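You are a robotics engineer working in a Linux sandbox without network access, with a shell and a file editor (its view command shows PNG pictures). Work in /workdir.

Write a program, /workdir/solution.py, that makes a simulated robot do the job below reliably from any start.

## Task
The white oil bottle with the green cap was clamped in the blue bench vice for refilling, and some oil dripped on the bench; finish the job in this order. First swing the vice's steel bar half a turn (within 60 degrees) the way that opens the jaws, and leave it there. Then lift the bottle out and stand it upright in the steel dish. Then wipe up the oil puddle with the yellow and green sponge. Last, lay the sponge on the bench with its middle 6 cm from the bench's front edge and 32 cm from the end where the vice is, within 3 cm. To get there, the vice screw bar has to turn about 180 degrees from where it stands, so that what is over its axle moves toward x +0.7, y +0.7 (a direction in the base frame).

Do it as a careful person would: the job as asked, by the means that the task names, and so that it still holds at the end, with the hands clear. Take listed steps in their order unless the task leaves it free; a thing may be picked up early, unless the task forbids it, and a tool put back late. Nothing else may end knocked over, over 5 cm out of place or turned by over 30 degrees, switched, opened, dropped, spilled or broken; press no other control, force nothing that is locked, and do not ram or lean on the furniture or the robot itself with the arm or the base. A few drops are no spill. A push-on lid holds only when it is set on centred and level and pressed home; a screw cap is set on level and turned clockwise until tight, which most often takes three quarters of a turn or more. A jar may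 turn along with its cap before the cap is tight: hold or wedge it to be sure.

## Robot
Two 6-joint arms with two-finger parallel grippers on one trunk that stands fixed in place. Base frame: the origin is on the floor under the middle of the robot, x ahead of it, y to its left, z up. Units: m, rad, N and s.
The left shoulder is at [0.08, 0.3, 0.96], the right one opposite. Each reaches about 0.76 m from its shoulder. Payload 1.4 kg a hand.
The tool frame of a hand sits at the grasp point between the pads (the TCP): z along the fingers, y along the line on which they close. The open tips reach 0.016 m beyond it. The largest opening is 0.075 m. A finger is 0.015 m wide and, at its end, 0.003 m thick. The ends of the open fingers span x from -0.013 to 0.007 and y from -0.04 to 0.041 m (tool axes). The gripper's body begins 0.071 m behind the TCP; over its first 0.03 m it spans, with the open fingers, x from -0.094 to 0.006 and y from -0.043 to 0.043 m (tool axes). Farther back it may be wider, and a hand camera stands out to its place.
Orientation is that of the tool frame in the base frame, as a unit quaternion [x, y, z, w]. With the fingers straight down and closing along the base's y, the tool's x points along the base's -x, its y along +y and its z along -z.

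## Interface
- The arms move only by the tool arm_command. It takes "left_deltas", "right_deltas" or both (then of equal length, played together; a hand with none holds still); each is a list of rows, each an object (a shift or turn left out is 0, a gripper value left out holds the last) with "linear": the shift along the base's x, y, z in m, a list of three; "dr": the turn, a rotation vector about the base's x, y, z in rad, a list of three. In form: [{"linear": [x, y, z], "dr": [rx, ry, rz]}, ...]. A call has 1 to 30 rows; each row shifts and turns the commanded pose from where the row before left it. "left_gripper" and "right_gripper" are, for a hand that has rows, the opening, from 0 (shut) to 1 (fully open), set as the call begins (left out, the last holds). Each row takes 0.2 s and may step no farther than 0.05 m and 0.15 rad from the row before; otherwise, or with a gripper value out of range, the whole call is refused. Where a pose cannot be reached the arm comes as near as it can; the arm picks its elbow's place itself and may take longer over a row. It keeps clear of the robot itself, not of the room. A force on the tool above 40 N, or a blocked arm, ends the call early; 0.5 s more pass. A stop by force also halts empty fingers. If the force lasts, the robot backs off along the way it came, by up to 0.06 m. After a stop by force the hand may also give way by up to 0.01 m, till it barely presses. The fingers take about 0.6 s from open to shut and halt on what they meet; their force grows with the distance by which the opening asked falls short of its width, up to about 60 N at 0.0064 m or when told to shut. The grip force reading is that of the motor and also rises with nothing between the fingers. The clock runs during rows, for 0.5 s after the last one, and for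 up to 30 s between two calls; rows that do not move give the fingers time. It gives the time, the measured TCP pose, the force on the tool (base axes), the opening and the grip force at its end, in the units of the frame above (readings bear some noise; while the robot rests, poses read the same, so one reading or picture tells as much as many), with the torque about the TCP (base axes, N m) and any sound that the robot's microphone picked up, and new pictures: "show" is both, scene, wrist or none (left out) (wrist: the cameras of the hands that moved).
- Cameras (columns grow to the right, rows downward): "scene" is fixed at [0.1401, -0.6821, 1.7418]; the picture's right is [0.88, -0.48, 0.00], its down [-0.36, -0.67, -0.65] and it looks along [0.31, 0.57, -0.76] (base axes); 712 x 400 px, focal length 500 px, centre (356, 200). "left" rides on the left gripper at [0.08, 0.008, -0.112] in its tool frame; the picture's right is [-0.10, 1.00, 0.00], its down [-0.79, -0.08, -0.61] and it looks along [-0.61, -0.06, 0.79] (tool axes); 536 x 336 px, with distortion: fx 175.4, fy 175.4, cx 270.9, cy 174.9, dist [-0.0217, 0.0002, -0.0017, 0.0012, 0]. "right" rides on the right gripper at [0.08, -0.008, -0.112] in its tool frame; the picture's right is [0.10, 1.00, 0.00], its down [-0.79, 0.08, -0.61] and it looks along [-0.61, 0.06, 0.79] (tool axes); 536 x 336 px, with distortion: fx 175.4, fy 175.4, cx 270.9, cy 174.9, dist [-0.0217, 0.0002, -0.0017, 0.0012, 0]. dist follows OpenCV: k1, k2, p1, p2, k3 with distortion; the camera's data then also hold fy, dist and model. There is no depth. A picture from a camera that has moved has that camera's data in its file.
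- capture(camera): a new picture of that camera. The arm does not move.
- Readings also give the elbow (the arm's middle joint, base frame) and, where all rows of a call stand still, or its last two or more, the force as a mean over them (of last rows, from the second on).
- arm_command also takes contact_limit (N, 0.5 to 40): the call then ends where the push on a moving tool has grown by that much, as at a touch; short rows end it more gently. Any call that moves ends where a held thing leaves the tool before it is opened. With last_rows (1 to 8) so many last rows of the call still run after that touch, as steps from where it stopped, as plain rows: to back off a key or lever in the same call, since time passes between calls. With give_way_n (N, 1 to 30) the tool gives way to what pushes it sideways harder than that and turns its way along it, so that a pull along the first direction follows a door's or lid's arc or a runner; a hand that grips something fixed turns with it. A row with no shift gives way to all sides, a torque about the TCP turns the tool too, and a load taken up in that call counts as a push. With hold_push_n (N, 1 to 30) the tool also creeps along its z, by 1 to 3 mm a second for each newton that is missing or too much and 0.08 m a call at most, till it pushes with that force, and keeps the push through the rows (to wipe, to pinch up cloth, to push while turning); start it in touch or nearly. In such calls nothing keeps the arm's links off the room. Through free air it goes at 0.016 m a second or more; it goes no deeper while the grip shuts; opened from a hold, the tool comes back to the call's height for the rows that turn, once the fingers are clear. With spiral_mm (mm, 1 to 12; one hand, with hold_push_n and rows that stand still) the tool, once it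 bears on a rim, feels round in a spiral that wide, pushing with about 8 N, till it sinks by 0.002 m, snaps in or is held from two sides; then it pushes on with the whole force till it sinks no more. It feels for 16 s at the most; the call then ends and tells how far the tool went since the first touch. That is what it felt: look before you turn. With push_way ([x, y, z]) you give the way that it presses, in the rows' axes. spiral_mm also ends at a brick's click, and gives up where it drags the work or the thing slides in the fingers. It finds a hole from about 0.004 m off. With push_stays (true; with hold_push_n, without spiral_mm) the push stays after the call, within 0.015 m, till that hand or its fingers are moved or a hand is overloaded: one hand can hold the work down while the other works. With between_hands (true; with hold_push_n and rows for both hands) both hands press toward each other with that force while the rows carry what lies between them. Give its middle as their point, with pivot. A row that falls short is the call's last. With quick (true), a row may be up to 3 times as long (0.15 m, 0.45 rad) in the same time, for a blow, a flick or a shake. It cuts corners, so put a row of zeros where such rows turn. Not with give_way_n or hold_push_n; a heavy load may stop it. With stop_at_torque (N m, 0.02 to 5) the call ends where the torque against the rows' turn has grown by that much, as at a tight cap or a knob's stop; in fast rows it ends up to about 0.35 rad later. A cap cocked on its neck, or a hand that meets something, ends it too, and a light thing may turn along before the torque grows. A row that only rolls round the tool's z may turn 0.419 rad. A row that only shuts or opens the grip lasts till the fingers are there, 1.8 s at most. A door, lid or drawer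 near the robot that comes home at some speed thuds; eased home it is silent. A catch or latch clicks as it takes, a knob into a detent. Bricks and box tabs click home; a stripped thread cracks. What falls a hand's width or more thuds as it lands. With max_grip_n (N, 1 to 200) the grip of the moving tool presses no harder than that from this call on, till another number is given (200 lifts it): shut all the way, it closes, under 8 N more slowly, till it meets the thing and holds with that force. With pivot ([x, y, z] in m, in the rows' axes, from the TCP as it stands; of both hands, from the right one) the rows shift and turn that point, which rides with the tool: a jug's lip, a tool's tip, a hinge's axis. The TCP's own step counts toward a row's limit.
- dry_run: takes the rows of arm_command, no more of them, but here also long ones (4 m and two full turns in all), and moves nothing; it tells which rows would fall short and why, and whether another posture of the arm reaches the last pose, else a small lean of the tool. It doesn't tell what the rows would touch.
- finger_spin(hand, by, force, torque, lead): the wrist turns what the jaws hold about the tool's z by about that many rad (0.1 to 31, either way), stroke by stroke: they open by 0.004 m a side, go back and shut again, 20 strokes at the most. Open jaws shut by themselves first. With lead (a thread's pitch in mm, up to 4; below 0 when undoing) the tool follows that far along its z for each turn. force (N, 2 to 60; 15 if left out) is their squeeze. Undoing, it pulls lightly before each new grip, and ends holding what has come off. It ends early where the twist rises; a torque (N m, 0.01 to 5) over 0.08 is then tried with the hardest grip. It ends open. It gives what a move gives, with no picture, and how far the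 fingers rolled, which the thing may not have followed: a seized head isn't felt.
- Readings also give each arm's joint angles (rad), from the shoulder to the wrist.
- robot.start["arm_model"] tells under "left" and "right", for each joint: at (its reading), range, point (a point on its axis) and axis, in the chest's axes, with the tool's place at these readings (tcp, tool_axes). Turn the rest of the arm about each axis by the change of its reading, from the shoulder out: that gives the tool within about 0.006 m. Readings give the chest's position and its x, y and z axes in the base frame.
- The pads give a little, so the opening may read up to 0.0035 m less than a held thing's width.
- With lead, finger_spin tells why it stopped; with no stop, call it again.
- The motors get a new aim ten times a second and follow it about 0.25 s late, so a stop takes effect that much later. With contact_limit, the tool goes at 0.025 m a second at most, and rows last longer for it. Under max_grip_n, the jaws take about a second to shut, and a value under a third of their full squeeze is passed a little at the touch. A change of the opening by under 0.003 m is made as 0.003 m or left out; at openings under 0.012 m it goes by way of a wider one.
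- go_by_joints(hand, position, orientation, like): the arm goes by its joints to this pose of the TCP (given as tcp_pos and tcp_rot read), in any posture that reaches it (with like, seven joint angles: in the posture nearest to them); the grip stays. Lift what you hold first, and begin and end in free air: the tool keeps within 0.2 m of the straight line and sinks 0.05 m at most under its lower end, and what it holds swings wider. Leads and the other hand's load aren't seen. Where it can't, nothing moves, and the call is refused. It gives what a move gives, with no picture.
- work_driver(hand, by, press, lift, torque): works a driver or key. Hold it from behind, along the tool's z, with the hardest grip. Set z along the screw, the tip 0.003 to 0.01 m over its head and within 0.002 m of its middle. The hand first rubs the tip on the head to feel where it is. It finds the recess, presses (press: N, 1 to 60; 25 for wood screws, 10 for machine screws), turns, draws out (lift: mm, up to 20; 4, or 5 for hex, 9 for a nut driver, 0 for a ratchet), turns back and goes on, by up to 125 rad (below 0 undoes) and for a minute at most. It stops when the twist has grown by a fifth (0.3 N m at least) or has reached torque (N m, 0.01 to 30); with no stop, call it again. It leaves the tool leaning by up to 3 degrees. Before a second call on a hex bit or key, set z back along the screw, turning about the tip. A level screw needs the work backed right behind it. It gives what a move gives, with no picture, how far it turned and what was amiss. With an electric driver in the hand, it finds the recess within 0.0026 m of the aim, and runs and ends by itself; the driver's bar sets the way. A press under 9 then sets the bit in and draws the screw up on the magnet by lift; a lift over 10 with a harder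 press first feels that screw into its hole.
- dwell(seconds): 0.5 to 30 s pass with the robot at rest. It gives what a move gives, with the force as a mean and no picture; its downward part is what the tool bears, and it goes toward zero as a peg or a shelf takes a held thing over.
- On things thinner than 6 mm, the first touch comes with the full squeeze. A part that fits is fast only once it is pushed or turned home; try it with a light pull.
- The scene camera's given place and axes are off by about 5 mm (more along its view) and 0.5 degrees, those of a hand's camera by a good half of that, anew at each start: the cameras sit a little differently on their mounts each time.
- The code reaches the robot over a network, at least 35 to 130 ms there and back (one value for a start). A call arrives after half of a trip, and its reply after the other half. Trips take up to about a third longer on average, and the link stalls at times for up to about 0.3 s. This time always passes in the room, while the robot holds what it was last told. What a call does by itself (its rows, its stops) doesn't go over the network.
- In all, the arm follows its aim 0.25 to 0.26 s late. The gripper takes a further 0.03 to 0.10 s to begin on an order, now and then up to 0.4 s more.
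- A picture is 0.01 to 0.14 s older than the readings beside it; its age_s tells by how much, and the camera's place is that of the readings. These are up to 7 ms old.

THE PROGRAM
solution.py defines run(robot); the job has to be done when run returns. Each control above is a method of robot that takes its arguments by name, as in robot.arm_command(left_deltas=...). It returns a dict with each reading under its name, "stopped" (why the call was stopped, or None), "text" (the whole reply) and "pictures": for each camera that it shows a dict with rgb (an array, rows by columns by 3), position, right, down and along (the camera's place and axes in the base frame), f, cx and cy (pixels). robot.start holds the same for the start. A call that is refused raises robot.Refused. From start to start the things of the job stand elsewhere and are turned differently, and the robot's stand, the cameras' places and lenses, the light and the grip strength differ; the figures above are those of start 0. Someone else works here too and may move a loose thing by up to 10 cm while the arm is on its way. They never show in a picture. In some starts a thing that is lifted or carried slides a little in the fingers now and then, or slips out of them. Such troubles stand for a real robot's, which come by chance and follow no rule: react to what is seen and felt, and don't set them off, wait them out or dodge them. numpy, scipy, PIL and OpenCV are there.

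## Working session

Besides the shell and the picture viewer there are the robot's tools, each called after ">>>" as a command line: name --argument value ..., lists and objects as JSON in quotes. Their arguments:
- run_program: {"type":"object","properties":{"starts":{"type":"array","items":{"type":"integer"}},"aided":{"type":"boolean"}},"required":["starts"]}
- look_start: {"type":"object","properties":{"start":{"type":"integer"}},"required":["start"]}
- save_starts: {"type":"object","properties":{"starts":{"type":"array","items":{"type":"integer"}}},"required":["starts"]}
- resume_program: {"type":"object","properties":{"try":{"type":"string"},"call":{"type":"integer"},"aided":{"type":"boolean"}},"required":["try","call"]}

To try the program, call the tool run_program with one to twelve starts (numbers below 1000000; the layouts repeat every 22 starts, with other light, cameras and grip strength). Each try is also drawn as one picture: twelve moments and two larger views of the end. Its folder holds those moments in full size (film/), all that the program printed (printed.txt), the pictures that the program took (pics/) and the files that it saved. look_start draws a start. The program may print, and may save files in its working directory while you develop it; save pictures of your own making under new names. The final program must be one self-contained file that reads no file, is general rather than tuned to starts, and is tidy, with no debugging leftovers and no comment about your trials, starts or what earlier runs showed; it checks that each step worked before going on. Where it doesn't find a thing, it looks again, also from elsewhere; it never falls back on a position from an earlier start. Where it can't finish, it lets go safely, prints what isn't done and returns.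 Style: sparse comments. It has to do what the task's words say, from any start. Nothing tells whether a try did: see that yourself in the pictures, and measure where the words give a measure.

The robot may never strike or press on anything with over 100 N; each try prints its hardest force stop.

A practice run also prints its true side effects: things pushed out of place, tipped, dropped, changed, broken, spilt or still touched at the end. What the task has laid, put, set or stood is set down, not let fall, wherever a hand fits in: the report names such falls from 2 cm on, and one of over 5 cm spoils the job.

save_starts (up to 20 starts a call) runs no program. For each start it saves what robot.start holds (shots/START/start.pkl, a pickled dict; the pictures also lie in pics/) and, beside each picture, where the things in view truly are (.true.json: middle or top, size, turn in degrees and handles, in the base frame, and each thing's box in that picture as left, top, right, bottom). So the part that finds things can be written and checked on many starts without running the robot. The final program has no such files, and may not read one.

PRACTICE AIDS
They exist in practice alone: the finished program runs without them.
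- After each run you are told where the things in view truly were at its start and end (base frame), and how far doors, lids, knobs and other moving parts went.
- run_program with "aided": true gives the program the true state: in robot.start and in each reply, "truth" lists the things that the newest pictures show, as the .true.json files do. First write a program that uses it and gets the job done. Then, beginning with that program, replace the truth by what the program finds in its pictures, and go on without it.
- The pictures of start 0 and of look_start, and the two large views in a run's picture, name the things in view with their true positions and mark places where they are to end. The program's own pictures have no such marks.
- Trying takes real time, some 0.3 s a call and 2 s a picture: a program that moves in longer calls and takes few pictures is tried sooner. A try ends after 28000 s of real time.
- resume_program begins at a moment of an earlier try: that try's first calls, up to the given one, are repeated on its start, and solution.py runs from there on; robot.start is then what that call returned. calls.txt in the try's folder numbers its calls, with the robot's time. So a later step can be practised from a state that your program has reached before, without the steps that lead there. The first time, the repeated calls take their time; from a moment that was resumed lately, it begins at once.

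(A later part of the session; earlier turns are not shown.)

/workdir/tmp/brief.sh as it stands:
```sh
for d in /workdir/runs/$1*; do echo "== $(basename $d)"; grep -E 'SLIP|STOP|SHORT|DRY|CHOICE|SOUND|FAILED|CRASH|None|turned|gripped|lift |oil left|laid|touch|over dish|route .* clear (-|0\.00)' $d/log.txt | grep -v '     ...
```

```bash
cd /workdir; sh tmp/brief.sh 020; wc -l dev/*.py; ls runs | tail -30
```

```text
== 020_start41
[26 36] turned 69.000
[46 60] turned 169.500
[60 78] gripped 0.022 31.200 [0.839 1.675 1.705]
[61 79] lift [1.1 -0. 17.7] lead [-1. 1. 5.4] 2.032 0.022 [0.402 0.523 1.019] 1 pitch 20.316
[62 80] lift [0.5 -0.5 46.3] lead [-1.5 1.5 5.1] 1.916 0.022 [0.402 0.522 1.048] 1 pitch 20.310
[63 82] lift [-1.9 -1.7 67.5] lead [0.3 3.2 6.6] 1.827 0.022 [0.4 0.52 1.069] 1 pitch 20.403
[64 83] lift [0.3 0.5 90.7] lead [0. 2.8 7.9] 1.714 0.022 [0.402 0.523 1.092] 0 pitch 20.286
[68 91] over dish 0.022 30.800 [0.612 0.217 0.88 ] [0.608 0.223 0.901] [0.599 0.225 1.003] 3
[75 98] touch 0.003 [-0.005 0.001 -0.013]
[113 138] gripped 0.032 9.000
[115 139] route left 16 clear 0.004 
[127 161] route left 11 clear 0.005 
[134 172] oil left 0
[143 183] touch [1.741 0.208 0.227] [-0.012 0. -0.018]
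[149 190] laid [2.1 -2.5 0. ]
== 020_start46
[3 4] route left 15 clear -0.009 
[29 38] turned 63.000
[47 60] DRY left hand would fall short: row 3 (row 3: the arm would meet the robot's body; short by 0.016 m and 0.0 rad; another posture of the arm reaches the last pose)
[48 60] DRY left hand would fall short: row 3 (row 3: the arm would meet the robot's body; short by 0.021 m and 0.0 rad; another posture of the arm reaches the last pose)
[49 60] DRY left hand would fall short: row 3 (row 3: the arm would meet the robot's body; short by 0.016 m and 0.0 rad; another posture of the arm reaches the last pose)
[50 60] DRY left hand would fall short: row 3 (row 3: the arm would meet the robot's body; short by 0.021 m and 0.0 rad; another posture of the arm reaches the last pose)
[51 60] DRY left hand would fall short: row 3 (row 3: the arm would meet the robot's body; short by 0.016 m and 0.0 rad; another posture of the arm reaches the last pose)
[52 60] DRY left hand would fall short: row 3 (row 3: the arm would meet the robot's body; short by 0.016 m and 0.0 rad; another posture of the arm reaches the last pose)
[53 60] DRY left hand would fall short: row 3 (row 3: the arm would meet the robot's body; short by 0.021 m and 0.0 rad; another posture of the arm reaches the last pose)
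[54 60] route left 10 clear 0.035 CHOICE 7
[56 63] turned 171.000
[71 84] gripped 0.022 31.000 [0.09 0.666 1.526]
[72 86] lift [-0. -1.6 7.5] lead [0.4 2.2 8.2] 1.306 0.022 [0.452 0.171 1.01 ] 2 pitch 13.848
[73 88] lift [1.5 -0.3 41. ] lead [-1.1 2.5 13.2] 1.187 0.022 [0.453 0.175 1.043] 2 pitch 12.741
[74 89] lift [-0. 0.9 70.7] lead [-1. 1.6 11.5] 1.084 0.022 [0.453 0.176 1.073] 2 pitch 11.618
[75 90] lift [-1.2 -0.8 97. ] lead [0.2 2.5 6.4] 0.941 0.022 [0.451 0.174 1.1 ] 2 pitch 11.843
[79 99] over dish 0.022 31.500 [0.673 -0.113 0.88 ] [0.67 -0.122 0.901] [0.665 -0.119 1.016] 1
[87 108] touch -0.003 [-0.003 -0.001 -0.018]
[122 147] gripped 0.036 9.700
[146 189] oil left 0
[158 205] touch [1.26 1.168 0.843] [-0.004 -0.002 -0.015]
[164 214] laid [-2.2 5.6 0. ]
== 020_start68
[3 4] route left 15 clear -0.003 
[27 38] turned 64.500
[46 60] DRY left hand would fall short: row 3 (row 3: the arm would meet the robot's body; short by 0.015 m and 0.0 rad; another posture of the arm reaches the last pose)
[47 60] DRY left hand would fall short: row 2, 3 (row 2: the arm would meet the robot's body; short by 0.004 m and 0.0 rad; another posture of the arm reaches the last po
[48 60] DRY left hand would fall short: row 3 (row 3: the arm would meet the robot's body; short by 0.015 m and 0.0 rad; another posture of the arm reaches the last pose)
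[49 60] DRY left hand would fall short: row 2, 3 (row 2: the arm would meet the robot's body; short by 0.004 m and 0.0 rad; another posture of the arm reaches the last po
[50 60] DRY left hand would fall short: row 3 (row 3: the arm would meet the robot's body; short by 0.015 m and 0.0 rad; another posture of the arm reaches the last pose)
[51 60] DRY left hand would fall short: row 3 (row 3: the arm would meet the robot's body; short by 0.015 m and 0.0 rad; another posture of the arm reaches the last pose)
[52 60] DRY left hand would fall short: row 2, 3 (row 2: the arm would meet the robot's body; short by 0.004 m and 0.0 rad; another posture of the arm reaches the last po
[53 60] DRY left hand would fall short: row 2, 3 (row 2: the arm would meet the robot's body; short by 0.004 m and 0.0 rad; another posture of the arm reaches the last po
[54 60] route left 10 clear 0.033 CHOICE 8
[56 64] turned 174.000
[70 84] gripped 0.021 30.900 [-0.807 1.421 0.555]
[71 86] lift [1.1 -1.2 7.4] lead [-0.7 3.4 11. ] 1.251 0.021 [0.452 0.172 1.011] 2 pitch 13.793
[72 87] lift [0.6 0.7 43.3] lead [-1.3 2.7 13.8] 1.126 0.021 [0.452 0.175 1.046] 1 pitch 12.607
[73 89] lift [-1.6 0.2 70.7] lead [0.3 2.5 12.1] 1.025 0.021 [0.451 0.175 1.073] 1 pitch 11.819
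[74 90] lift [-1.6 -1.6 93.1] lead [1.9 1.1 11. ] 0.937 0.021 [0.448 0.177 1.096] 1 pitch 10.685
[78 98] over dish 0.021 30.900 [0.664 -0.112 0.88 ] [0.67 -0.122 0.901] [0.655 -0.109 1.008] 1
[87 107] touch -0.004 [-0.002 -0.001 -0.016]
[126 150] gripped 0.035 8.600
[150 192] oil left 0
[160 206] touch [1.641 1.551 -1.365] [-0.008 -0. -0.018]
[166 215] laid [-3.5 1.2 0. ]
   50 dev/base0.py
   21 dev/e1.py
   36 dev/e2.py
   29 dev/e3.py
   10 dev/e4.py
   10 dev/e5.py
   85 dev/p1_head.py
  463 dev/p2_vision.py
  262 dev/p3_arm.py
  620 dev/p4_job.py
   56 dev/p9_dev.py
   40 dev/v_core.py
   25 dev/x_drop.py
 1707 total
014_start56
015_start48
015_start52
015_start53
015_start56
016_start52
016_start57
016_start58
016_start60
016_start61
016_start62
016_start63
016_start68
017_start0
017_start1
017_start19
017_start2
017_start3
017_start4
017_start8
018_start4
018_start49
018_start63
018_start64
018_start65
018_start68
019_start68
020_start41
020_start46
020_start68
```

```bash
cd /workdir; cat dev/p1_head.py dev/p2_vision.py
```

```text
"""Open the vice, stand the oil bottle in the dish, wipe up the oil and lay the sponge down."""

import copy
import itertools

import cv2
import numpy as np
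from scipy.spatial.transform import Rotation

UP = np.array([0.0, 0.0, 1.0])
BENCH_Z = 0.88

# The bench frame starts on the bench top under the middle of the vice's fixed jaw.
# Its x runs along the front edge away from the vice's end, its y into the bench.
HUB = np.array([0.0, -0.121, 0.046])
BAR_REACH = 0.075
JAW_TOP = 0.124
CLAMPED_CAP = np.array([0.0, -0.024, 0.181])
CAP_HEIGHT = 0.119
BOTTLE_RADIUS = 0.023
DISH_RADIUS, DISH_RIM, DISH_FLOOR = 0.074, 0.042, 0.014
SPONGE = np.array([0.09, 0.06, 0.032])
GOAL_FROM_END, GOAL_FROM_FRONT = 0.32, 0.06
SPONGE_GRASP = 0.025


class Failed(Exception):
    """A step could not be done."""


class Slipped(Exception):
    """What a hand held has left it."""


def turn(vector):
    return Rotation.from_rotvec(vector).as_matrix()


def turn_between(start, end):
    return Rotation.from_matrix(end @ start.T).as_rotvec()


def level(heading):
    return np.array([np.cos(heading), np.sin(heading), 0.0])


def heading_of(vector):
    return np.arctan2(vector[1], vector[0])


def flat_distance(a, b):
    return np.linalg.norm((a - b)[..., :2], axis=-1)


def wrap(angle, period=2 * np.pi):
    return (angle + period / 2) % period - period / 2


def ramp(value, low, high):
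    return np.clip((value - low) / (high - low), 0, 1).astype(np.float32)


def attitude(heading, pitch):
    """Tool axes with the fingers pointing `pitch` below `heading` and closing level."""
    z = level(heading) * np.cos(pitch) - UP * np.sin(pitch)
    y = level(heading + np.pi / 2)
    return np.column_stack([np.cross(y, z), y, z])


class Frame:
    """An upright frame: a place and a heading."""

    def __init__(self, origin, yaw=0.0):
        self.origin, self.yaw = np.array(origin, float), yaw
        self.axes = turn(UP * yaw)

    def world(self, points):
        return self.origin + np.asarray(points) @ self.axes.T

    def local(self, points):
        return (np.asarray(points) - self.origin) @ self.axes

    def shifted(self, shift):
        return Frame(self.origin + shift, self.yaw)


# ---------------------------------------------------------------- shapes

BLUE, GREEN, YELLOW = "blue", "green", "yellow"


def prism(half_width, profile):
    return np.array([(x, y, z) for y, z in profile for x in (-half_width, half_width)])


def block(half_width, y0, y1, z0, z1):
    return prism(half_width, itertools.product((y0, y1), (z0, z1)))


def slab(half_x, half_y, corner, z0, z1):
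    outline = [(half_x - corner, half_y), (half_x, half_y - corner)]
    return np.array([(i * x, j * y, z) for x, y in outline
                     for i in (-1, 1) for j in (-1, 1) for z in (z0, z1)])


def drum(*rings):
    """A round convex body from its (radius, height) rings."""
    around = np.linspace(0, 2 * np.pi, 16, endpoint=False)
    return np.array([(r * np.cos(a), r * np.sin(a), z) for r, z in rings for a in around])


# A shape is a list of convex parts, each with its colour.
BOTTLE = [
    (drum((BOTTLE_RADIUS, -CAP_HEIGHT), (BOTTLE_RADIUS, -0.055)), None),
    (drum((BOTTLE_RADIUS, -0.055), (BOTTLE_RADIUS, -0.044)), GREEN),
    (drum((BOTTLE_RADIUS, -0.044), (BOTTLE_RADIUS, -0.036), (0.01, -0.014)), None),
    (drum((0.012, -0.014), (0.012, -0.012)), GREEN),
    (drum((0.01, -0.012), (0.01, -0.008)), None),
    (drum((0.012, -0.008), (0.012, 0.008)), GREEN),
]
VICE = [
    (slab(0.081, 0.063, 0.016, 0, 0.011) + (0, 0.057, 0), BLUE),
    (block(0.039, 0.011, 0.112, 0.015, 0.067), BLUE),
    (prism(0.039, [(0.01, 0.067), (0.053, 0.067), (0.031, JAW_TOP), (0.01, JAW_TOP)]), BLUE),
    (block(0.069, 0.01, 0.022, 0.097, JAW_TOP), BLUE),
    (block(0.069, 0, 0.01, 0.097, JAW_TOP), None),
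    (block(0.02, -0.059, 0.011, 0.026, 0.062), None),
    (block(0.069, -0.059, -0.048, 0.097, JAW_TOP), None),
    (block(0.069, -0.073, -0.059, 0.097, JAW_TOP), BLUE),
    (prism(0.036, [(-0.059, 0.032), (-0.102, 0.032), (-0.102, 0.07), (-0.079, JAW_TOP),
                   (-0.059, JAW_TOP)]), BLUE),
    (drum((0.012, -0.011), (0.012, 0.019))[:, [0, 2, 1]] + HUB, None),
]
BAR = drum((0.004, -BAR_REACH), (0.004, BAR_REACH))
SPONGE_SHAPE = [
    (slab(SPONGE[0] / 2, SPONGE[1] / 2, 0.003, 0, 0.025), YELLOW),
    (slab(SPONGE[0] / 2, SPONGE[1] / 2, 0.003, 0.025, SPONGE[2]), GREEN),
]
DISH = drum((0.066, 0), (DISH_RADIUS + 0.003, DISH_RIM))
FINGER = np.array([(0.007, 0, 0.016), (0.007, 0.003, 0.016), (-0.008, 0, 0.016),
                   (-0.008, 0.003, 0.016), (0.006, 0, -0.065), (0.006, 0.02, -0.065),
                   (-0.01, 0.042, -0.06), (-0.05, 0.04, -0.06), (-0.06, 0, -0.06)])
PALM = np.array(list(itertools.product((-0.094, 0.006), (-0.046, 0.046), (-0.064, -0.13))))


def placed(shape, frame):
    return [(frame.world(points), colour) for points, colour in shape]


def bottle_parts(cap, eye):
    """The standing bottle from back to front as seen from `eye`."""
    parts = placed(BOTTLE, Frame(cap))
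    return sorted(parts, key=lambda part: -abs(part[0][:, 2].mean() - eye[2]))


def vice_parts(bench, eye, bar_angle=None):
    """The vice with the bottle in it, from back to front as seen from `eye`."""
    side = bench.local(eye)[1]
    parts = VICE[1:] + [(points + CLAMPED_CAP, None) for points, _ in BOTTLE]
    if bar_angle is not None:
        parts.append((BAR @ turn((0, np.pi / 2 - bar_angle, 0)).T + HUB, None))
    parts.sort(key=lambda part: -abs(part[0][:, 1].mean() - side))
    return placed(VICE[:1] + parts, bench)


# ---------------------------------------------------------------- seeing

class View:
    """A picture with its camera, its white-balanced colours and what of it is in the clear."""

    def __init__(self, picture):
        self.position = np.array(picture["position"], float)
        self.axes = np.array([picture[key] for key in ("right", "down", "along")], float)
        self.focal = np.array([picture["f"], picture.get("fy", picture["f"])])
        self.centre = np.array([picture["cx"], picture["cy"]])
        self.dist = np.array(picture.get("dist", np.zeros(5)), float)
        log = np.log(cv2.GaussianBlur(picture["rgb"].astype(np.float32), (0, 0), 0.6) + 8)
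        red, blue = log[..., 0] - log[..., 1], log[..., 2] - log[..., 1]
        warmth = cv2.blur(red - blue, (5, 5))
        grey = np.abs(warmth - np.percentile(warmth[warmth > -0.35], 22)) < 0.04
        self.red, self.blue = red - np.median(red[grey]), blue - np.median(blue[grey])
        self.light = log.mean(axis=2)
        self.clear = np.ones_like(self.light)
        self.size = np.array(self.light.shape[::-1])
        self.colours = {
            BLUE: ramp(self.blue - self.red, 0.14, 0.42) * ramp(self.blue, 0.02, 0.12),
            GREEN: ramp(-self.red, 0.03, 0.16) * ramp(-self.blue, -0.02, 0.07),
            YELLOW: ramp(-self.red - self.blue, 0.25, 0.5) * ramp(self.red, -0.14, -0.04),
        }

    def project(self, points):
        local = (np.asarray(points) - self.position) @ self.axes.T
        depth = np.maximum(local[..., 2], 0.01)
        x, y = local[..., 0] / depth, local[..., 1] / depth
        k1, k2, p1, p2, k3 = self.dist
        rr = np.minimum(x * x + y * y, 6.0)
        gain = 1 + rr * (k1 + rr * (k2 + rr * k3))
        bent = np.stack([x * gain + 2 * p1 * x * y + p2 * (rr + 2 * x * x),
                         y * gain + 2 * p2 * x * y + p1 * (rr + 2 * y * y)], axis=-1)
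        return np.clip(bent * self.focal + self.centre, -3000, 3000)

    def on_plane(self, pixel, z):
        """Where the pixel's ray meets the height z, or None."""
        flat = np.array([[(np.asarray(pixel) - self.centre) / self.focal]])
        ray = np.append(cv2.undistortPoints(flat, np.eye(3), self.dist)[0, 0], 1) @ self.axes
        length = (z - self.position[2]) / ray[2]
        return self.position + length * ray if length > 0 else None

    def sample(self, image, points):
        pixels = self.project(points).astype(np.float32)
        rows = pixels.reshape(-1, pixels.shape[-2], 2)
        return cv2.remap(image, rows, None, cv2.INTER_LINEAR).reshape(pixels.shape[:-1])

    def scale_at(self, point):
        """Pixels to a metre."""
        return self.focal[0] / max((point - self.position) @ self.axes[2], 0.05)

    def shifted(self, shift):
        view = copy.copy(self)
        view.position = self.position + shift
        return view

    def without(self, bodies, margin=3):
        """This view with the outlines of these convex bodies blanked out."""
        view = copy.copy(self)
        view.clear = self.clear.copy()
        for points in bodies:
            if ((points - self.position) @ self.axes[2]).max() > 0.02:
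                hull = cv2.convexHull(np.round(self.project(points)).astype(np.int32))
                cv2.fillConvexPoly(view.clear, hull, 0)
                cv2.polylines(view.clear, [hull], True, 0, 2 * margin)
        return view

    def blobs(self, colour, least_area):
        """The middle pixels of the patches of this colour, largest first."""
        mask = (self.colours[colour] * self.clear > 0.5).astype(np.uint8)
        count, _, stats, middles = cv2.connectedComponentsWithStats(mask)
        order = sorted(range(1, count), key=lambda i: -stats[i, cv2.CC_STAT_AREA])
        return [middles[i] for i in order if stats[i, cv2.CC_STAT_AREA] >= least_area]


class Fit:
    """The small shift, and turn about a pivot, that lay a shape over its colours in a view."""

    def __init__(self, view, parts, pivot, shift_spread, turn_spread, capture=0.012):
        self.view, self.parts, self.pivot = view, parts, pivot
        self.names = sorted({colour for _, colour in parts if colour})
        self.spread = np.r_[shift_spread, turn_spread].astype(float)
        self.motion, self.overlap, self.seen = np.zeros(6), 0.0, 0.0
        middle = np.vstack([points for points, _ in parts]).mean(axis=0)
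        self.scale = view.scale_at(middle)
        reach = int(capture * self.scale) + 1
        if self._set_window(reach + 4):
            self._jump(middle, reach)
        blur = max(0.005 * self.scale, 1.0)
        while self._set_window(3 * blur + 3):
            self._descend(blur)
            if blur <= 1.0:
                self._grade()
                break
            blur = max(blur / 2, 1.0)
        self.shift, self.turn = self.motion[:3], self.motion[3:]

    def apparent(self, points, motion=None):
        motion = self.motion if motion is None else motion
        return self.pivot + (points + motion[:3] - self.pivot) @ turn(motion[3:]).T

    def _set_window(self, margin):
        coloured = np.vstack([points for points, colour in self.parts if colour])
        pixels = self.view.project(self.apparent(coloured))
        self.low = np.maximum(pixels.min(axis=0) - margin, 0).astype(int)
        self.high = np.minimum(pixels.max(axis=0) + margin, self.view.size).astype(int)
        window = np.s_[self.low[1]:self.high[1], self.low[0]:self.high[0]]
        self.clear = self.view.clear[window]
        self.target = np.array([self.view.colours[name][window] for name in self.names])
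        return (self.high - self.low).min() > 4

    def _draw(self, motion, fine=3):
        width, height = self.high - self.low
        canvas = np.zeros((len(self.names), height * fine, width * fine), np.uint8)
        for points, colour in self.parts:
            pixels = (self.view.project(self.apparent(points, motion)) - self.low + 0.5) * fine - 0.5
            hull = cv2.convexHull(np.round(pixels * 16).astype(np.int32))
            for layer, name in zip(canvas, self.names):
                cv2.fillConvexPoly(layer, hull, 255 * (name == colour), shift=4)
        return np.array([cv2.resize(layer, (width, height), interpolation=cv2.INTER_AREA)
                         for layer in canvas]) / np.float32(255)

    def _jump(self, middle, reach):
        """Start from the best match within so many pixels."""
        score = 0
        for drawn, target in zip(self._draw(self.motion), self.target):
            near = cv2.dilate(drawn, np.ones((9, 9), np.uint8))
            for image, kernel in ((target, 2 * drawn - near), (1, -0.3 * drawn)):
                score += cv2.matchTemplate(np.pad(image * self.clear, reach), kernel, cv2.TM_CCORR)
        jump = np.array(cv2.minMaxLoc(score)[3]) - reach
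        slopes = (self.view.project(middle + 0.01 * np.diag(self.spread[:3])) - self.view.project(middle)) / 0.01
        self.motion[:3] = self.spread[:3] * np.linalg.lstsq(slopes.T, jump, rcond=0.05)[0]

    def _residual(self, motion, blur):
        stride = int(blur)
        error = (self._draw(motion) - self.target) * self.clear
        return np.concatenate([cv2.GaussianBlur(layer, (0, 0), blur)[::stride, ::stride].ravel()
                               for layer in error])

    def _descend(self, blur, noise=0.6):
        free = np.flatnonzero(self.spread)
        steps = np.repeat([1.0, 10.0], 3) * max(0.8, blur / 3) / self.scale
        prior = np.diag((noise / self.spread[free]) ** 2)
        for _ in range(6):
            residual = self._residual(self.motion, blur)
            slopes = np.array([(self._residual(self.motion + steps * (np.arange(6) == i), blur)
                                - residual) / steps[i] for i in free])
            weighted = slopes / (1 + (residual / 0.6) ** 2)
            change = -np.linalg.solve(weighted @ slopes.T + prior,
                                      weighted @ residual + prior @ self.motion[free])
            self.motion[free] += change
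            if np.abs(change / steps[free]).max() < 0.1:
                break

    def _grade(self):
        drawn = self._draw(self.motion)
        near = cv2.dilate(drawn.max(axis=0), np.ones((7, 7), np.uint8)) * self.clear
        union = (np.maximum(drawn, self.target) * near).sum()
        self.overlap = (np.minimum(drawn, self.target) * near).sum() / max(union, 20)
        self.seen = (drawn * self.clear).sum() / max(drawn.sum(), 1)


def fit_upright(view, parts, frame, swivel=0.3):
    """Slide and swivel a standing shape into place; gives its frame and the overlap."""
    fit = Fit(view, parts, frame.origin, (0.03, 0.03, 0), (0, 0, swivel))
    return Frame(fit.apparent(frame.origin), frame.yaw + fit.turn[2]), fit.overlap


def within_reach(point):
    return point is not None and point[0] > 0 and np.hypot(point[0], abs(point[1]) - 0.3) < 0.95


def find_vice(view):
    """The bench frame, from the blue vice with the bottle in it."""
    blue = np.array([(x, y, z) for x in (-0.025, 0.025) for y, z in
                     ((0.1, 0.067), (0.065, 0.067), (0.025, 0.12), (-0.07, 0.12), (-0.088, 0.085))]
                    + [(x, y, z) for x in (-0.058, 0.058) for y, z in
                       ((0.05, 0.015), (0.016, JAW_TOP), (-0.066, JAW_TOP))])
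    probes = np.vstack([blue, CLAMPED_CAP, CLAMPED_CAP - 0.03 * UP])
    blur = {name: cv2.GaussianBlur(view.colours[name], (0, 0), 1.5) for name in (BLUE, GREEN)}
    grid = np.array([(x, y, 0) for x, y in itertools.product(np.arange(-0.13, 0.131, 0.01), repeat=2)])
    best, best_overlap = None, 0.6
    for pixel in view.blobs(BLUE, 60)[:8]:
        spot = view.on_plane(pixel, BENCH_Z + 0.07)
        if not within_reach(spot):
            continue
        origins, guesses = grid + (spot[0], spot[1], BENCH_Z), []
        for yaw in np.radians(np.arange(-180, 180, 10)):
            points = origins[:, None] + probes @ turn(UP * yaw).T
            hits, green = view.sample(blur[BLUE], points), view.sample(blur[GREEN], points)
            score = hits[:, :-2].mean(axis=1) - 0.3 * hits[:, -2:].mean(axis=1) + 0.3 * green[:, -2]
            guesses.append((score.max(), Frame(origins[score.argmax()], yaw)))
        for score, guess in sorted(guesses, key=lambda item: -item[0])[:3]:
            if score > 0.45:
                frame, overlap = fit_upright(view, vice_parts(guess, view.position), guess)
                cap = frame.world([CLAMPED_CAP])
                capped = view.sample(np.maximum(blur[GREEN], 1 - view.clear), cap)[0] > 0.25
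                if overlap > best_overlap and (capped or overlap > 0.8):
                    best, best_overlap = frame, overlap
    return best


def find_front_edge(view, bench):
    """The bench frame set square to the front edge, and that edge's y in it."""
    ys = np.arange(-0.03, 0.0301, 0.001)
    best, best_step = None, 0.015
    for swing in np.radians(np.arange(-7, 7.01, 0.25)):
        frame = Frame(bench.origin, bench.yaw + swing)
        grid = bench_grid(frame, 0, 0.001, x=(0.1, 0.9), y=(ys[0], ys[-1] + 1e-4))[:, ::6]
        known = view.sample(view.clear, grid).min(axis=0) > 0.9
        if known.sum() < 20:
            continue
        step = sum(np.abs(np.median(np.gradient(view.sample(image, grid)[:, known], axis=0), axis=1))
                   for image in (view.light, view.red - view.blue))
        step *= np.exp(-(ys / 0.014) ** 2 - (swing / 0.14) ** 2)
        if step.max() > best_step:
            best, best_step = (frame, ys[step.argmax()]), step.max()
    return best


def find_bench_end(view, bench, fit):
    """The x at which the wood of the bench's front face ends beside the vice."""
    xs = np.arange(0, -0.5, -0.002)
    points = fit.apparent(bench.world([[(x, 0, z) for x in xs] for z in (-0.012, -0.02, -0.028)]))
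    wood = np.median(view.sample(view.red - view.blue, points), axis=0) > 0.17
    known = view.sample(view.clear, points).min(axis=0) > 0.9
    for i in range(12, len(xs) - 8):
        if known[i - 8:i + 8].all() and wood[i - 8:i].all() and not wood[i:i + 8].any():
            return xs[i] + 0.001
    return None


def find_bar(view, bench, fit):
    """The bar's angle from the bench's x towards up, modulo half a turn: a grey strip through the hub."""
    angles = np.radians(np.arange(0, 180, 1.5))
    radii = np.linspace(0.024, BAR_REACH - 0.009, 12)
    along = np.column_stack([np.cos(angles), 0 * angles, np.sin(angles)])[:, None, None]
    across = np.column_stack([-np.sin(angles), 0 * angles, np.cos(angles)])[:, None, None]
    offsets = np.arange(-0.017, 0.0171, 0.001)
    strip = HUB + along * np.r_[radii, -radii][:, None, None] + across * offsets[:, None]

    def read(image, shift=0.0):
        points = bench.world(strip + shift).reshape(-1, 3)
        return view.sample(image, fit.apparent(points).reshape(strip.shape))

    def slope(direction):
        return sum(np.abs(read(image, 0.001 * direction) - read(image, -0.001 * direction))
                   for image in (view.light, view.red - view.blue))

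    edge = ramp(slope(across) - slope(along), 0.03, 0.25)
    warmth, clear = read(view.red - view.blue), read(view.clear) > 0.9
    steel = ramp(warmth, -0.4, -0.2) * ramp(warmth, 0.4, 0.25)
    scores = []
    for k in range(5, len(offsets) - 5):
        sides = np.sqrt(edge[..., k - 5:k - 1].max(axis=2) * edge[..., k + 2:k + 6].max(axis=2))
        known = clear[..., k - 5:k + 6].all(axis=2)
        score = (sides * steel[..., k] * known).sum(axis=1) / np.maximum(known.sum(axis=1), 14)
        scores.append((score + np.roll(score, 1) + np.roll(score, -1)) / 3 - (offsets[k] / 0.04) ** 2)
    score = np.max(scores, axis=0)
    find_bar.score = score  #DEV
    return angles[score.argmax()] if score.max() > 0.5 else None


def bench_grid(bench, z, step, x=(-0.1, 0.9), y=(-0.06, 0.42)):
    across, deep = np.meshgrid(np.arange(*x, step), np.arange(*y, step))
    return bench.world(np.dstack([across, deep, np.full_like(across, z)]))


def find_dish(view, bench, step=0.003):
    """The place under the dish's middle: a colourless disc with warm wood all round."""
    grid = bench_grid(bench, DISH_RIM, step)
    known = view.sample(view.clear, grid) * ramp(view.sample(view.light, grid), 3.0, 3.5)
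    warmth = view.sample(view.red - view.blue, grid)
    steel = (ramp(-warmth, -0.26, -0.16) * ramp(warmth, -0.25, -0.1)
             * ramp(view.sample(view.red + view.blue, grid), -0.25, -0.15))
    wood = ramp(warmth, 0.16, 0.26)
    reach = int(0.095 / step)
    radius = np.hypot(*np.mgrid[-reach:reach + 1, -reach:reach + 1]) * step

    def share(image, inner, outer):
        ring = ((radius >= inner) & (radius < outer)).astype(np.float32)
        total = cv2.filter2D(known, -1, ring, borderType=cv2.BORDER_CONSTANT)
        hits = cv2.filter2D(image * known, -1, ring, borderType=cv2.BORDER_CONSTANT)
        return hits / np.maximum(total, 0.45 * ring.sum())

    score = (share(steel, 0, DISH_RADIUS) * share(steel, 0.058, DISH_RADIUS)
             * share(wood, DISH_RADIUS + 0.002, 0.092))
    if score.max() < 0.35:
        return None
    return grid[np.unravel_index(score.argmax(), score.shape)] - DISH_RIM * UP


def find_sponge(view, bench):
    """The frame of the sponge's underside, x along its length."""
    best, best_overlap = None, 0.6
    for pixel in view.blobs(GREEN, 60)[:5]:
        spot = view.on_plane(pixel, bench.origin[2] + SPONGE[2])
        if not within_reach(spot) or bench.local(spot)[1] < -0.04:
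            continue
        for yaw in np.radians([0, 45, 90, 135]):
            guess = Frame(spot - SPONGE[2] * UP, yaw)
            frame, overlap = fit_upright(view, placed(SPONGE_SHAPE, guess), guess)
            if overlap > best_overlap:
                best, best_overlap = frame, overlap
    return best


def in_jaws(bench, cap):
    x, y, _ = bench.local(cap) - CLAMPED_CAP
    return abs(x) < 0.04 and abs(y) < 0.025


def shows_bottle(view, cap):
    """Whether a white shoulder shows there between a dark cap and a dark band."""
    facing = np.array([level(heading_of(view.position - cap) + a) for a in np.linspace(-0.5, 0.5, 5)])

    def read(image, radius, height):
        return np.median(view.sample(image, cap + radius * facing + height * UP))

    clear, light, warmth = (read(image, 0.018, -0.028) for image in (view.clear, view.light, view.red - view.blue))
    band = min(read(view.light, BOTTLE_RADIUS, height) for height in (-0.046, -0.05, -0.054))
    return clear > 0.9 and warmth < 0.2 and light > max(read(view.light, 0.012, 0.002), band) + 0.35


def find_bottle(view, bench, dish):
    """The cap of the bottle where it stands in the jaws, in the dish or on the bench."""
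    def cap_height(cap):
        if in_jaws(bench, cap):
            return CLAMPED_CAP[2]
        return CAP_HEIGHT + (DISH_FLOOR if flat_distance(cap, dish) < DISH_RADIUS else 0)

    best, best_overlap = None, 0.45
    for pixel in view.blobs(GREEN, 15)[:8]:
        for height in (CLAMPED_CAP[2], DISH_FLOOR + CAP_HEIGHT, CAP_HEIGHT):
            cap = view.on_plane(pixel, BENCH_Z + height)
            if within_reach(cap) and np.isclose(cap_height(cap), height):
                frame, overlap = fit_upright(view, bottle_parts(cap, view.position), Frame(cap))
                if overlap > best_overlap and shows_bottle(view, frame.origin):
                    best, best_overlap = frame.origin, overlap
                break
    note('find_bottle', best, best_overlap)  #DEV
    return best


def find_oil(view, grid, cell):
    """Which of the bench's points are yellower than its wood, and which are in sight at all."""
    strong = sum(view.colours.values())
    clear = view.clear * (cv2.dilate(strong, np.ones((7, 7), np.uint8)) < 0.6)
    known = view.sample(clear.astype(np.float32), grid) > 0.9
    red, blue, light = (view.sample(image, grid) for image in (view.red, view.blue, view.light))
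    warm = known & (red - blue > 0.2)
    if warm.sum() < 200:
        return np.zeros_like(known), np.zeros_like(known)
    warm &= light > np.median(light[warm]) - 0.6
    tint = (np.median((red + blue)[warm]) - red - blue) * warm
    find_oil.tint = tint  #DEV
    oil = (cv2.GaussianBlur(tint, (0, 0), 1.0) > 0.075) & warm
    count, labels, stats, _ = cv2.connectedComponentsWithStats(oil.astype(np.uint8))
    patches = [i for i in range(1, count) if stats[i, cv2.CC_STAT_AREA] * cell ** 2 > 8e-5]
    return np.isin(labels, patches), known


def finger_symmetry(view, position, axes, shifts):
    """How well the open fingers mirror each other about each of these shifts along the tool's y."""
    ys, zs = np.meshgrid(np.arange(0.032, 0.058, 0.0005), np.arange(-0.03, 0.0121, 0.001))

    def slope(across):
        points = position + np.dstack([0 * zs, across, zs]) @ axes.T
        return np.tanh(np.gradient(view.sample(view.light, points), axis=1) / 0.05)

    return np.array([(slope(shift + ys) * slope(shift - ys)).mean() for shift in shifts])


def widened(mask, cells):
    kernel = cv2.getStructuringElement(cv2.MORPH_ELLIPSE, (2 * cells + 1, 2 * cells + 1))
    return cv2.dilate(mask.astype(np.uint8), kernel) > 0


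def largest_patch(mask, cells):
    """The part of the mask that holds most of it, bridging gaps of twice that many cells."""
    _, labels = cv2.connectedComponents(widened(mask, cells).astype(np.uint8))
    return mask & (labels == np.bincount(labels[mask], minlength=1).argmax())
```

```bash
cd /workdir; cat dev/p3_arm.py; cat dev/p9_dev.py dev/x_drop.py dev/build.sh
```

```text
# ---------------------------------------------------------------- moving

SHOULDER_OUT, UPPER_ARM, FOREARM, FOREARM_KINK = 0.02, 0.264, 0.2522, 0.24
WRIST, TOOL_LENGTH, TOOL_OFFSET = 0.0739, 0.1664, 0.044
CAMERA = np.array([0.08, 0.0, -0.112])
MOUNT_SHIFTS = np.arange(-0.008, 0.0081, 0.0005)
BALL = np.array([p / np.linalg.norm(p) for p in itertools.product((-1, 0, 1), repeat=3) if any(p)])


def leaning(heading, tilt):
    return level(heading) * np.sin(tilt) + UP * np.cos(tilt)


class Arm:
    """One arm. Its joints give, so what matters is steered by the measured pose."""

    def __init__(self, robot, name):
        self.robot, self.name = robot, name
        model = robot.start["arm_model"][name]
        chest = np.array(robot.start["chest position"])
        self.base = chest + (*model["point"][0][:2], model["point"][1][2])
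        self.limits = np.array(model["range"])[[1, 3, 4, 6], 1]
        self.load = []
        self.mount_scores = -0.02 * (MOUNT_SHIFTS / 0.005) ** 2
        self._read(robot.start)
        self.aim = self.position, self.axes

    def _read(self, reply):
        self.position = np.array(reply[self.name + "_tcp_pos"])
        self.axes = Rotation.from_quat(reply[self.name + "_tcp_rot"]).as_matrix()
        self.gap = reply[self.name + "_finger_gap"]
        self.reply = reply  #DEV

    def heading_to(self, point):
        return heading_of(point - self.base)

    def joints(self, position, axes):
        """Joint angles for a pose, and whether it can be reached with something to spare."""
        wrist = position - TOOL_LENGTH * axes[:, 2] - TOOL_OFFSET * axes[:, 0] - self.base
        swing = heading_of(wrist)
        side = level(swing + np.pi / 2)
        yaw = np.arcsin(np.clip(axes[:, 2] @ side, -1, 1))
        tilt = np.arctan2(axes[:, 2] @ level(swing), axes[2, 2]) % (2 * np.pi)
        unrolled = side * np.cos(yaw) - leaning(swing, tilt) * np.sin(yaw)
        roll = np.arctan2(np.cross(unrolled, axes[:, 1]) @ axes[:, 2], unrolled @ axes[:, 1])
        out = np.hypot(wrist[0], wrist[1]) - SHOULDER_OUT - WRIST * np.sin(tilt)
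        rise = wrist[2] - WRIST * np.cos(tilt)
        span = np.hypot(out, rise)
        bend = np.arccos(np.clip((span ** 2 - UPPER_ARM ** 2 - FOREARM ** 2)
                                 / (2 * UPPER_ARM * FOREARM), -1, 1))
        shoulder = np.arctan2(out, rise) - np.arctan2(FOREARM * np.sin(bend),
                                                      UPPER_ARM + FOREARM * np.cos(bend))
        pitch = tilt - shoulder - bend - FOREARM_KINK
        spare = self.limits - np.abs([shoulder, bend + FOREARM_KINK, pitch, roll])
        fine = (spare.min() > 0.08 and abs(yaw) < 1.35 and abs(swing) < 2.3
                and span < UPPER_ARM + FOREARM - 0.007)
        return np.array([swing, shoulder, bend, pitch, yaw, roll]), fine

    def reaches(self, positions, axes):
        return all(self.joints(position, axes)[1] for position in positions)

    def strain(self, position, axes):
        """How much straighter the elbow is there than it should be to steer well."""
        return max(0.6 - self.joints(position, axes)[0][2], 0)

    def chain(self, joints):
        """The points from shoulder to wrist, the TCP and the tool's axes at these angles."""
        swing, shoulder, bend, pitch, yaw, roll = joints
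        tilt = shoulder + bend + FOREARM_KINK + pitch
        points = self.base + np.cumsum([SHOULDER_OUT * level(swing),
                                        UPPER_ARM * leaning(swing, shoulder),
                                        FOREARM * leaning(swing, shoulder + bend),
                                        WRIST * leaning(swing, tilt)], axis=0)
        side, ahead = level(swing + np.pi / 2), leaning(swing, tilt)
        z = ahead * np.cos(yaw) + side * np.sin(yaw)
        y = side * np.cos(yaw) - ahead * np.sin(yaw)
        y = y * np.cos(roll) + np.cross(z, y) * np.sin(roll)
        axes = np.column_stack([np.cross(y, z), y, z])
        return points, points[-1] + TOOL_LENGTH * z + TOOL_OFFSET * axes[:, 0], axes

    def balls(self):
        """Centres (tool frame) and radii of balls that cover the hand and its load."""
        half = self.gap / 2
        balls = [((x, side * (half + y), z), radius) for side in (-1, 1) for x, y, z, radius in
                 ((-0.002, 0, 0.006, 0.011), (-0.01, 0.006, -0.025, 0.018), (-0.02, 0.016, -0.055, 0.026))]
        balls += [((-0.044, 0, -0.09), 0.058), ((-0.044, 0, -0.166), 0.045),
                  (CAMERA, 0.018), ((0.03, 0, -0.125), 0.014)] + self.load
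        return np.array([centre for centre, _ in balls], float), np.array([r for _, r in balls])

    def gripper_outline(self, position, axes):
        fingers = [(FINGER + (0, self.gap / 2, 0)) * (1, side, 1) for side in (-1, 1)]
        load = [centre + 1.2 * radius * BALL for centre, radius in self.load]
        return [position + points @ axes.T for points in fingers + [PALM] + load]

    def outline(self, pose=None):
        """Convex bodies that cover the whole arm, for telling what it hides."""
        position, axes = pose or (self.position, self.axes)
        points = self.chain(self.joints(position, axes)[0])[0]
        palm, camera = position + axes @ (-0.044, 0, -0.09), position + axes @ CAMERA
        links = [(points[0], points[1], 0.055), (points[1], points[2], 0.06),
                 (points[2], points[3], 0.05), (points[3], palm, 0.045), (camera, palm, 0.018),
                 (points[3], points[3] - 0.075 * axes[:, 0], 0.04)]
        return ([np.vstack([a + r * BALL, b + r * BALL]) for a, b, r in links]
                + self.gripper_outline(position, axes))

    def _rows(self, poses, pace, swing_pace):
        rows = []
        for (start, start_axes), (end, end_axes) in zip([self.aim] + poses, poses):
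            shift, swing = end - start, turn_between(start_axes, end_axes)
            count = int(max(np.linalg.norm(shift) / pace, np.linalg.norm(swing) / swing_pace)) + 1
            rows += [{"linear": (shift / count).tolist(), "dr": (swing / count).tolist()}] * count
        return rows

    def can_follow(self, poses):
        """Whether the arm gets through these poses without meeting the robot or its own limits."""
        picked = np.unique(np.linspace(0, len(poses) - 1, 25).round().astype(int))
        rows = self._rows([poses[i] for i in picked], 1.0, np.pi)
        return "every row is in reach" in self.robot.dry_run(**{self.name + "_deltas": rows})["text"]

    def follow(self, poses, pace=0.03, **options):
        """Lead the commanded pose through these poses; False if the robot stopped on the way."""
        rows, lead = self._rows(poses, pace, 0.13), self.lead()
        self.aim = poses[-1]
        for first in range(0, len(rows), 30):
            reply = self.robot.arm_command(**{self.name + "_deltas": rows[first:first + 30]}, **options)
            self._read(reply)
            if reply["stopped"]:
                note('STOPPED', reply['stopped'])  #DEV
                self.aim = self.position, self.axes
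            if self.load and (self.gap < 0.008 or "left the tool" in str(reply["stopped"])):
                note('SLIPPED', self.position, self.gap)  #DEV
                self.load, self.aim = [], (self.position, self.axes)
                raise Slipped
            if reply["stopped"]:
                return False
            if "out of reach" in reply["text"]:
                note('SHORT', [v for k, v in reply.items() if 'out of reach' in k])  #DEV
                self.aim = self.position + lead, self.axes
                break
        trace(self)  #DEV
        return True

    def move(self, position, axes=None, pace=0.02):
        return self.follow([(position, self.aim[1] if axes is None else axes)], pace)

    def nudge(self, shift, axes=None, pace=0.012):
        """Shift the command, and turn it by what the tool lacks of `axes`."""
        swing = np.eye(3) if axes is None else axes @ self.axes.T
        return self.follow([(self.aim[0] + shift, swing @ self.aim[1])], pace)

    def lead(self):
        """How far the command is ahead of the tool; it grows with what the tool pushes on."""
        return self.aim[0] - self.position

    def settle(self, position, axes, tolerance=0.002, pace=0.012):
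        """Bring the measured pose to this one; False if something is in the way."""
        for _ in range(7):
            if not self.nudge(position - self.position, axes, pace):
                return False
            if np.linalg.norm(position - self.position) < tolerance:
                return True
            if np.linalg.norm(self.lead()) > 0.03:
                break
        return np.linalg.norm(position - self.position) < 2 * tolerance + 0.002

    def glide(self, position, axes, stride=0.008):
        """Go straight there in short steps, each of which makes up for the last one's error."""
        count = int(np.linalg.norm(position - self.position) / stride) + 1
        points = np.linspace(self.position, position, count + 1)[1:-1]
        return (all(self.nudge(point - self.position, axes) for point in points)
                and self.settle(position, axes, 0.003))

    def grip(self, opening, force=None):
        options = {self.name + "_gripper": opening}
        if force:
            options["max_grip_n"] = force
        self.follow([self.aim] * 3, **options)

    def release(self):
        """Ease off, open and draw back."""
        self.nudge(UP * (-self.lead()[2] - 0.005))
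        self.load = []
        self.grip(1)
        self.move(self.position - 0.06 * self.axes[:, 2] + 0.02 * UP, self.axes, pace=0.012)

    def touch_down(self, spot, axes, depth=0.03):
        """Lower to the spot and on until the tool stops following; gives how far above it that was."""
        self.settle(spot + 0.012 * UP, axes, 0.004, pace=0.008)
        stalls = 0
        while self.position[2] > spot[2] - depth and stalls < 2:
            before = self.position[2]
            self.nudge(np.r_[spot[:2] - self.position[:2], -0.005], axes, pace=0.003)
            stalled = before - self.position[2] < 0.0022 and self.lead()[2] < -0.008
            stalls = stalls + 1 if stalled else 0
        return self.position[2] - spot[2]

    def look(self):
        """The hand's view, with the camera set sideways to where the open fingers show it to sit."""
        view = View(self.robot.capture(camera=self.name)["pictures"][self.name])
        if self.gap > 0.07:
            self.mount_scores += finger_symmetry(view, self.position, self.axes, MOUNT_SHIFTS)
        view = view.shifted(-MOUNT_SHIFTS[self.mount_scores.argmax()] * self.axes[:, 1])
        return view.without(self.gripper_outline(self.position, self.axes))


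class Room:
    """What the hands must keep clear of: upright blocks with rounded outlines, in the bench frame."""

    FIXED = [((-0.16, 0, -0.3), (2.0, 0.8, 0), 0), ((-0.08, 0, 0), (0.08, 0.116, 0.07), 0),
             ((-0.07, -0.08, 0.095), (0.07, 0.035, JAW_TOP), 0),
             ((-0.036, -0.135, 0.025), (0.036, 0.055, JAW_TOP), 0),
             ((-0.08, -0.127, -0.035), (0.08, -0.115, 0.127), 0)]
    CLUTTER = [((-0.16, 0, -0.3), (2.0, 0.8, 0.06), 0)]

    def __init__(self, bench, things):
        self.bench, self.blocks = bench, list(self.FIXED)
        for place, radius, top in things:
            x, y, _ = bench.local(place)
            self.blocks.append(((x, y, 0), (x, y, top), radius))

    def clearance(self, arm, poses, blocks=None):
        centres, radii = arm.balls()
        points = self.bench.local([position + centres @ axes.T for position, axes in poses])
        gaps = []
        for low, high, radius in blocks or self.blocks:
            outside = np.maximum(np.array(low) - points, points - np.array(high))
            flat = outside[..., :2]
            sideways = np.linalg.norm(np.maximum(flat, 0), axis=-1) + np.minimum(flat.max(axis=-1), 0)
            gaps.append((np.maximum(sideways - radius, outside[..., 2]) - radii).min(axis=1))
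        return np.min(gaps, axis=0)

    def route(self, arm, position, axes):
        """Poses that lead there: a straight way out, a swing of the joints, a straight way in."""
        def detours(end, end_axes):
            inward = -level(arm.heading_to(end))
            shifts = [0 * UP] + [UP * h for h in (0.05, 0.1, 0.16)]
            shifts += [way * 0.06 + UP * h for way in (inward, -self.bench.axes[:, 1]) for h in (0.03, 0.1)]
            return [end + s for s in shifts if not s.any() or arm.reaches([end + s], end_axes)]

        def line(start, end, line_axes):
            count = int(np.linalg.norm(end - start) / 0.025) + 1
            return [(point, line_axes) for point in np.linspace(start, end, count + 1)[1:]]

        routes = []
        for out, into in itertools.product(detours(arm.position, arm.axes), detours(position, axes)):
            first, last = arm.joints(out, arm.axes)[0], arm.joints(into, axes)[0]
            count = int(max(np.abs(last - first).max() / 0.09, np.linalg.norm(into - out) / 0.028)) + 1
            poses = (line(arm.position, out, arm.axes)
                     + [arm.chain(q)[1:] for q in np.linspace(first, last, count + 1)[1:]]
                     + line(into, position, axes))
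            steps = np.linalg.norm(np.diff([arm.position] + [p for p, _ in poses], axis=0), axis=1)
            clearance = self.clearance(arm, poses)
            near = np.maximum(0.04 - clearance, 0) / 0.04
            low = np.maximum(0.03 - self.clearance(arm, poses, self.CLUTTER), 0) / 0.06
            routes.append(((steps + 0.005) @ (1 + 60 * near ** 2 + 4 * low), clearance.min(), poses))
        routes.sort(key=lambda route: route[0])
        safe = [poses for _, clearance, poses in routes if clearance > min(routes[0][1] - 0.002, 0.012)]
        best = next((poses for poses in safe[:30] if arm.can_follow(poses)), safe[0])
        note('route', arm.name, len(best), 'clear', self.clearance(arm, best).min().round(3), 'CHOICE %d' % [p is best for p in safe].index(True) if best is not safe[0] else '')  #DEV
        return best


import pickle, time
np.set_printoptions(precision=4, suppress=True, linewidth=200)
_S = {'truth': {}, 'pics': [], 'log': [], 't': 0, 'n': 0}
def _fmt(a):
    if isinstance(a, (float, np.floating)): return '%.3f' % a
    if isinstance(a, np.ndarray): return str(a.round(1 if np.abs(a).max() > 2 else 3))
    return str(a)
def note(*a):
    _S['log'].append('[%d %.0f] ' % (_S['n'], _S['t']) + ' '.join(_fmt(x) for x in a))
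    open('log.txt', 'w').write('\n'.join(_S['log']) + '\n')
def trace(arm):
    r = arm.reply
    note('      .', arm.name, arm.position, 'lead', (1000 * arm.lead()).round(1), 'gap %.4f' % arm.gap, 'gf', r[arm.name + '_grip_force'], 'F', r[arm.name + '_wrist_force'])
def truth(name, key):
    v = _S['truth'].get(name, {}).get(key)
    return np.array(v) if isinstance(v, list) else (v if v is not None else np.nan)
def keep(cam, pic, who):
    import sys
    tag = sys._getframe(3).f_code.co_name
    job = _S.get('job')
    arms = {a.name: (a.position, a.axes, a.gap, a.load) for a in job.arms} if job else None
    st = {k: (((v.origin, v.yaw) if isinstance(v, Frame) else v)) for k, v in vars(job).items() if k in ('bench', 'offset', 'dish', 'cap', 'sponge', 'front', 'end')} if job else None
    _S['pics'].append((cam, '%s %d' % (tag, _S['n']), pic, {'arms': arms, 'job': st}, copy.deepcopy(_S['truth'])))
class spy:
    def __init__(s, r):
        s.r = r; s.start = r.start; s.Refused = r.Refused; s._see(r.start)
    def _see(s, rep):
        for t in rep.get('truth') or []: _S['truth'][t['name']] = t
        _S['t'] = rep.get('time', _S['t'])
        for k, v in rep.items():
            if 'sound' in k or 'heard' in k or 'micro' in k: note('SOUND', k, v)
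    def __getattr__(s, k):
        f = getattr(s.r, k)
        def g(**kw):
            rep = f(**kw); _S['n'] += 1; s._see(rep)
            if k == 'dry_run':
                if 'every row is in reach' not in rep['text']: note('DRY', rep['text'][:200].replace('\n', ' | '))
                return rep
            if k == 'capture': keep(kw['camera'], rep['pictures'][kw['camera']], None)
            extra = set(rep) - _S.setdefault('keys', set()); _S['keys'] |= extra
            if extra and _S['n'] > 12: note('NEWKEYS', {e: str(rep[e])[:150] for e in extra})
            return rep
        return g
_init = Job.__init__
def _init2(self, robot):
    _init(self, robot); _S['job'] = self
Job.__init__ = _init2
def finish():
    pickle.dump(_S['pics'], open('pics.pkl', 'wb'))
_run = run
def run(robot):
    try: _run(robot)
    except Exception:
        import traceback; note('CRASH', traceback.format_exc()); finish(); raise


# practice only: stage a drop while something is carried
import sys
PLAN = dict(what='bottle', shares=[0.0, 0.15, 0.35, 0.55, 0.8, 0.99])
_getattr = spy.__getattr__
def _staged(s, k):
    g = _getattr(s, k)
    if k != 'arm_command': return g
    def h(**kw):
        job = _S.get('job'); names = []
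        f = sys._getframe(1)
        while f: names.append(f.f_code.co_name); f = f.f_back
        if job and job.holder and job.holder.load and 'travel' in names and PLAN['step'] in names and not _S.get('dropped'):
            _S['dropped'] = True
            key = job.holder.name + '_deltas'; rows = kw[key]
            share = PLAN['shares'][int(s.start['pictures']['scene']['rgb'].sum()) % len(PLAN['shares'])]
            n = int(share * len(rows))
            if n: g(**{key: rows[:n]})
            note('STAGED DROP', share, n, len(rows))
            g(**{key: [{}] * 2, job.holder.name + '_gripper': min(1, job.holder.gap / 0.075 + PLAN['extra'])})
            return g(**{key: rows[n:n + 2] + [{}] * 3, job.holder.name + '_gripper': 0})
        return g(**kw)
    return h
spy.__getattr__ = _staged
cd /workdir
if [ "$1" = final ]; then cat dev/p1_head.py dev/p2_vision.py dev/p3_arm.py dev/p4_job.py | grep -v '#DEV' > solution.py
else cat dev/p1_head.py dev/p2_vision.py dev/p3_arm.py dev/p4_job.py dev/p9_dev.py > solution.py; fi
python3 -c "import ast;ast.parse(open('solution.py').read())"
```

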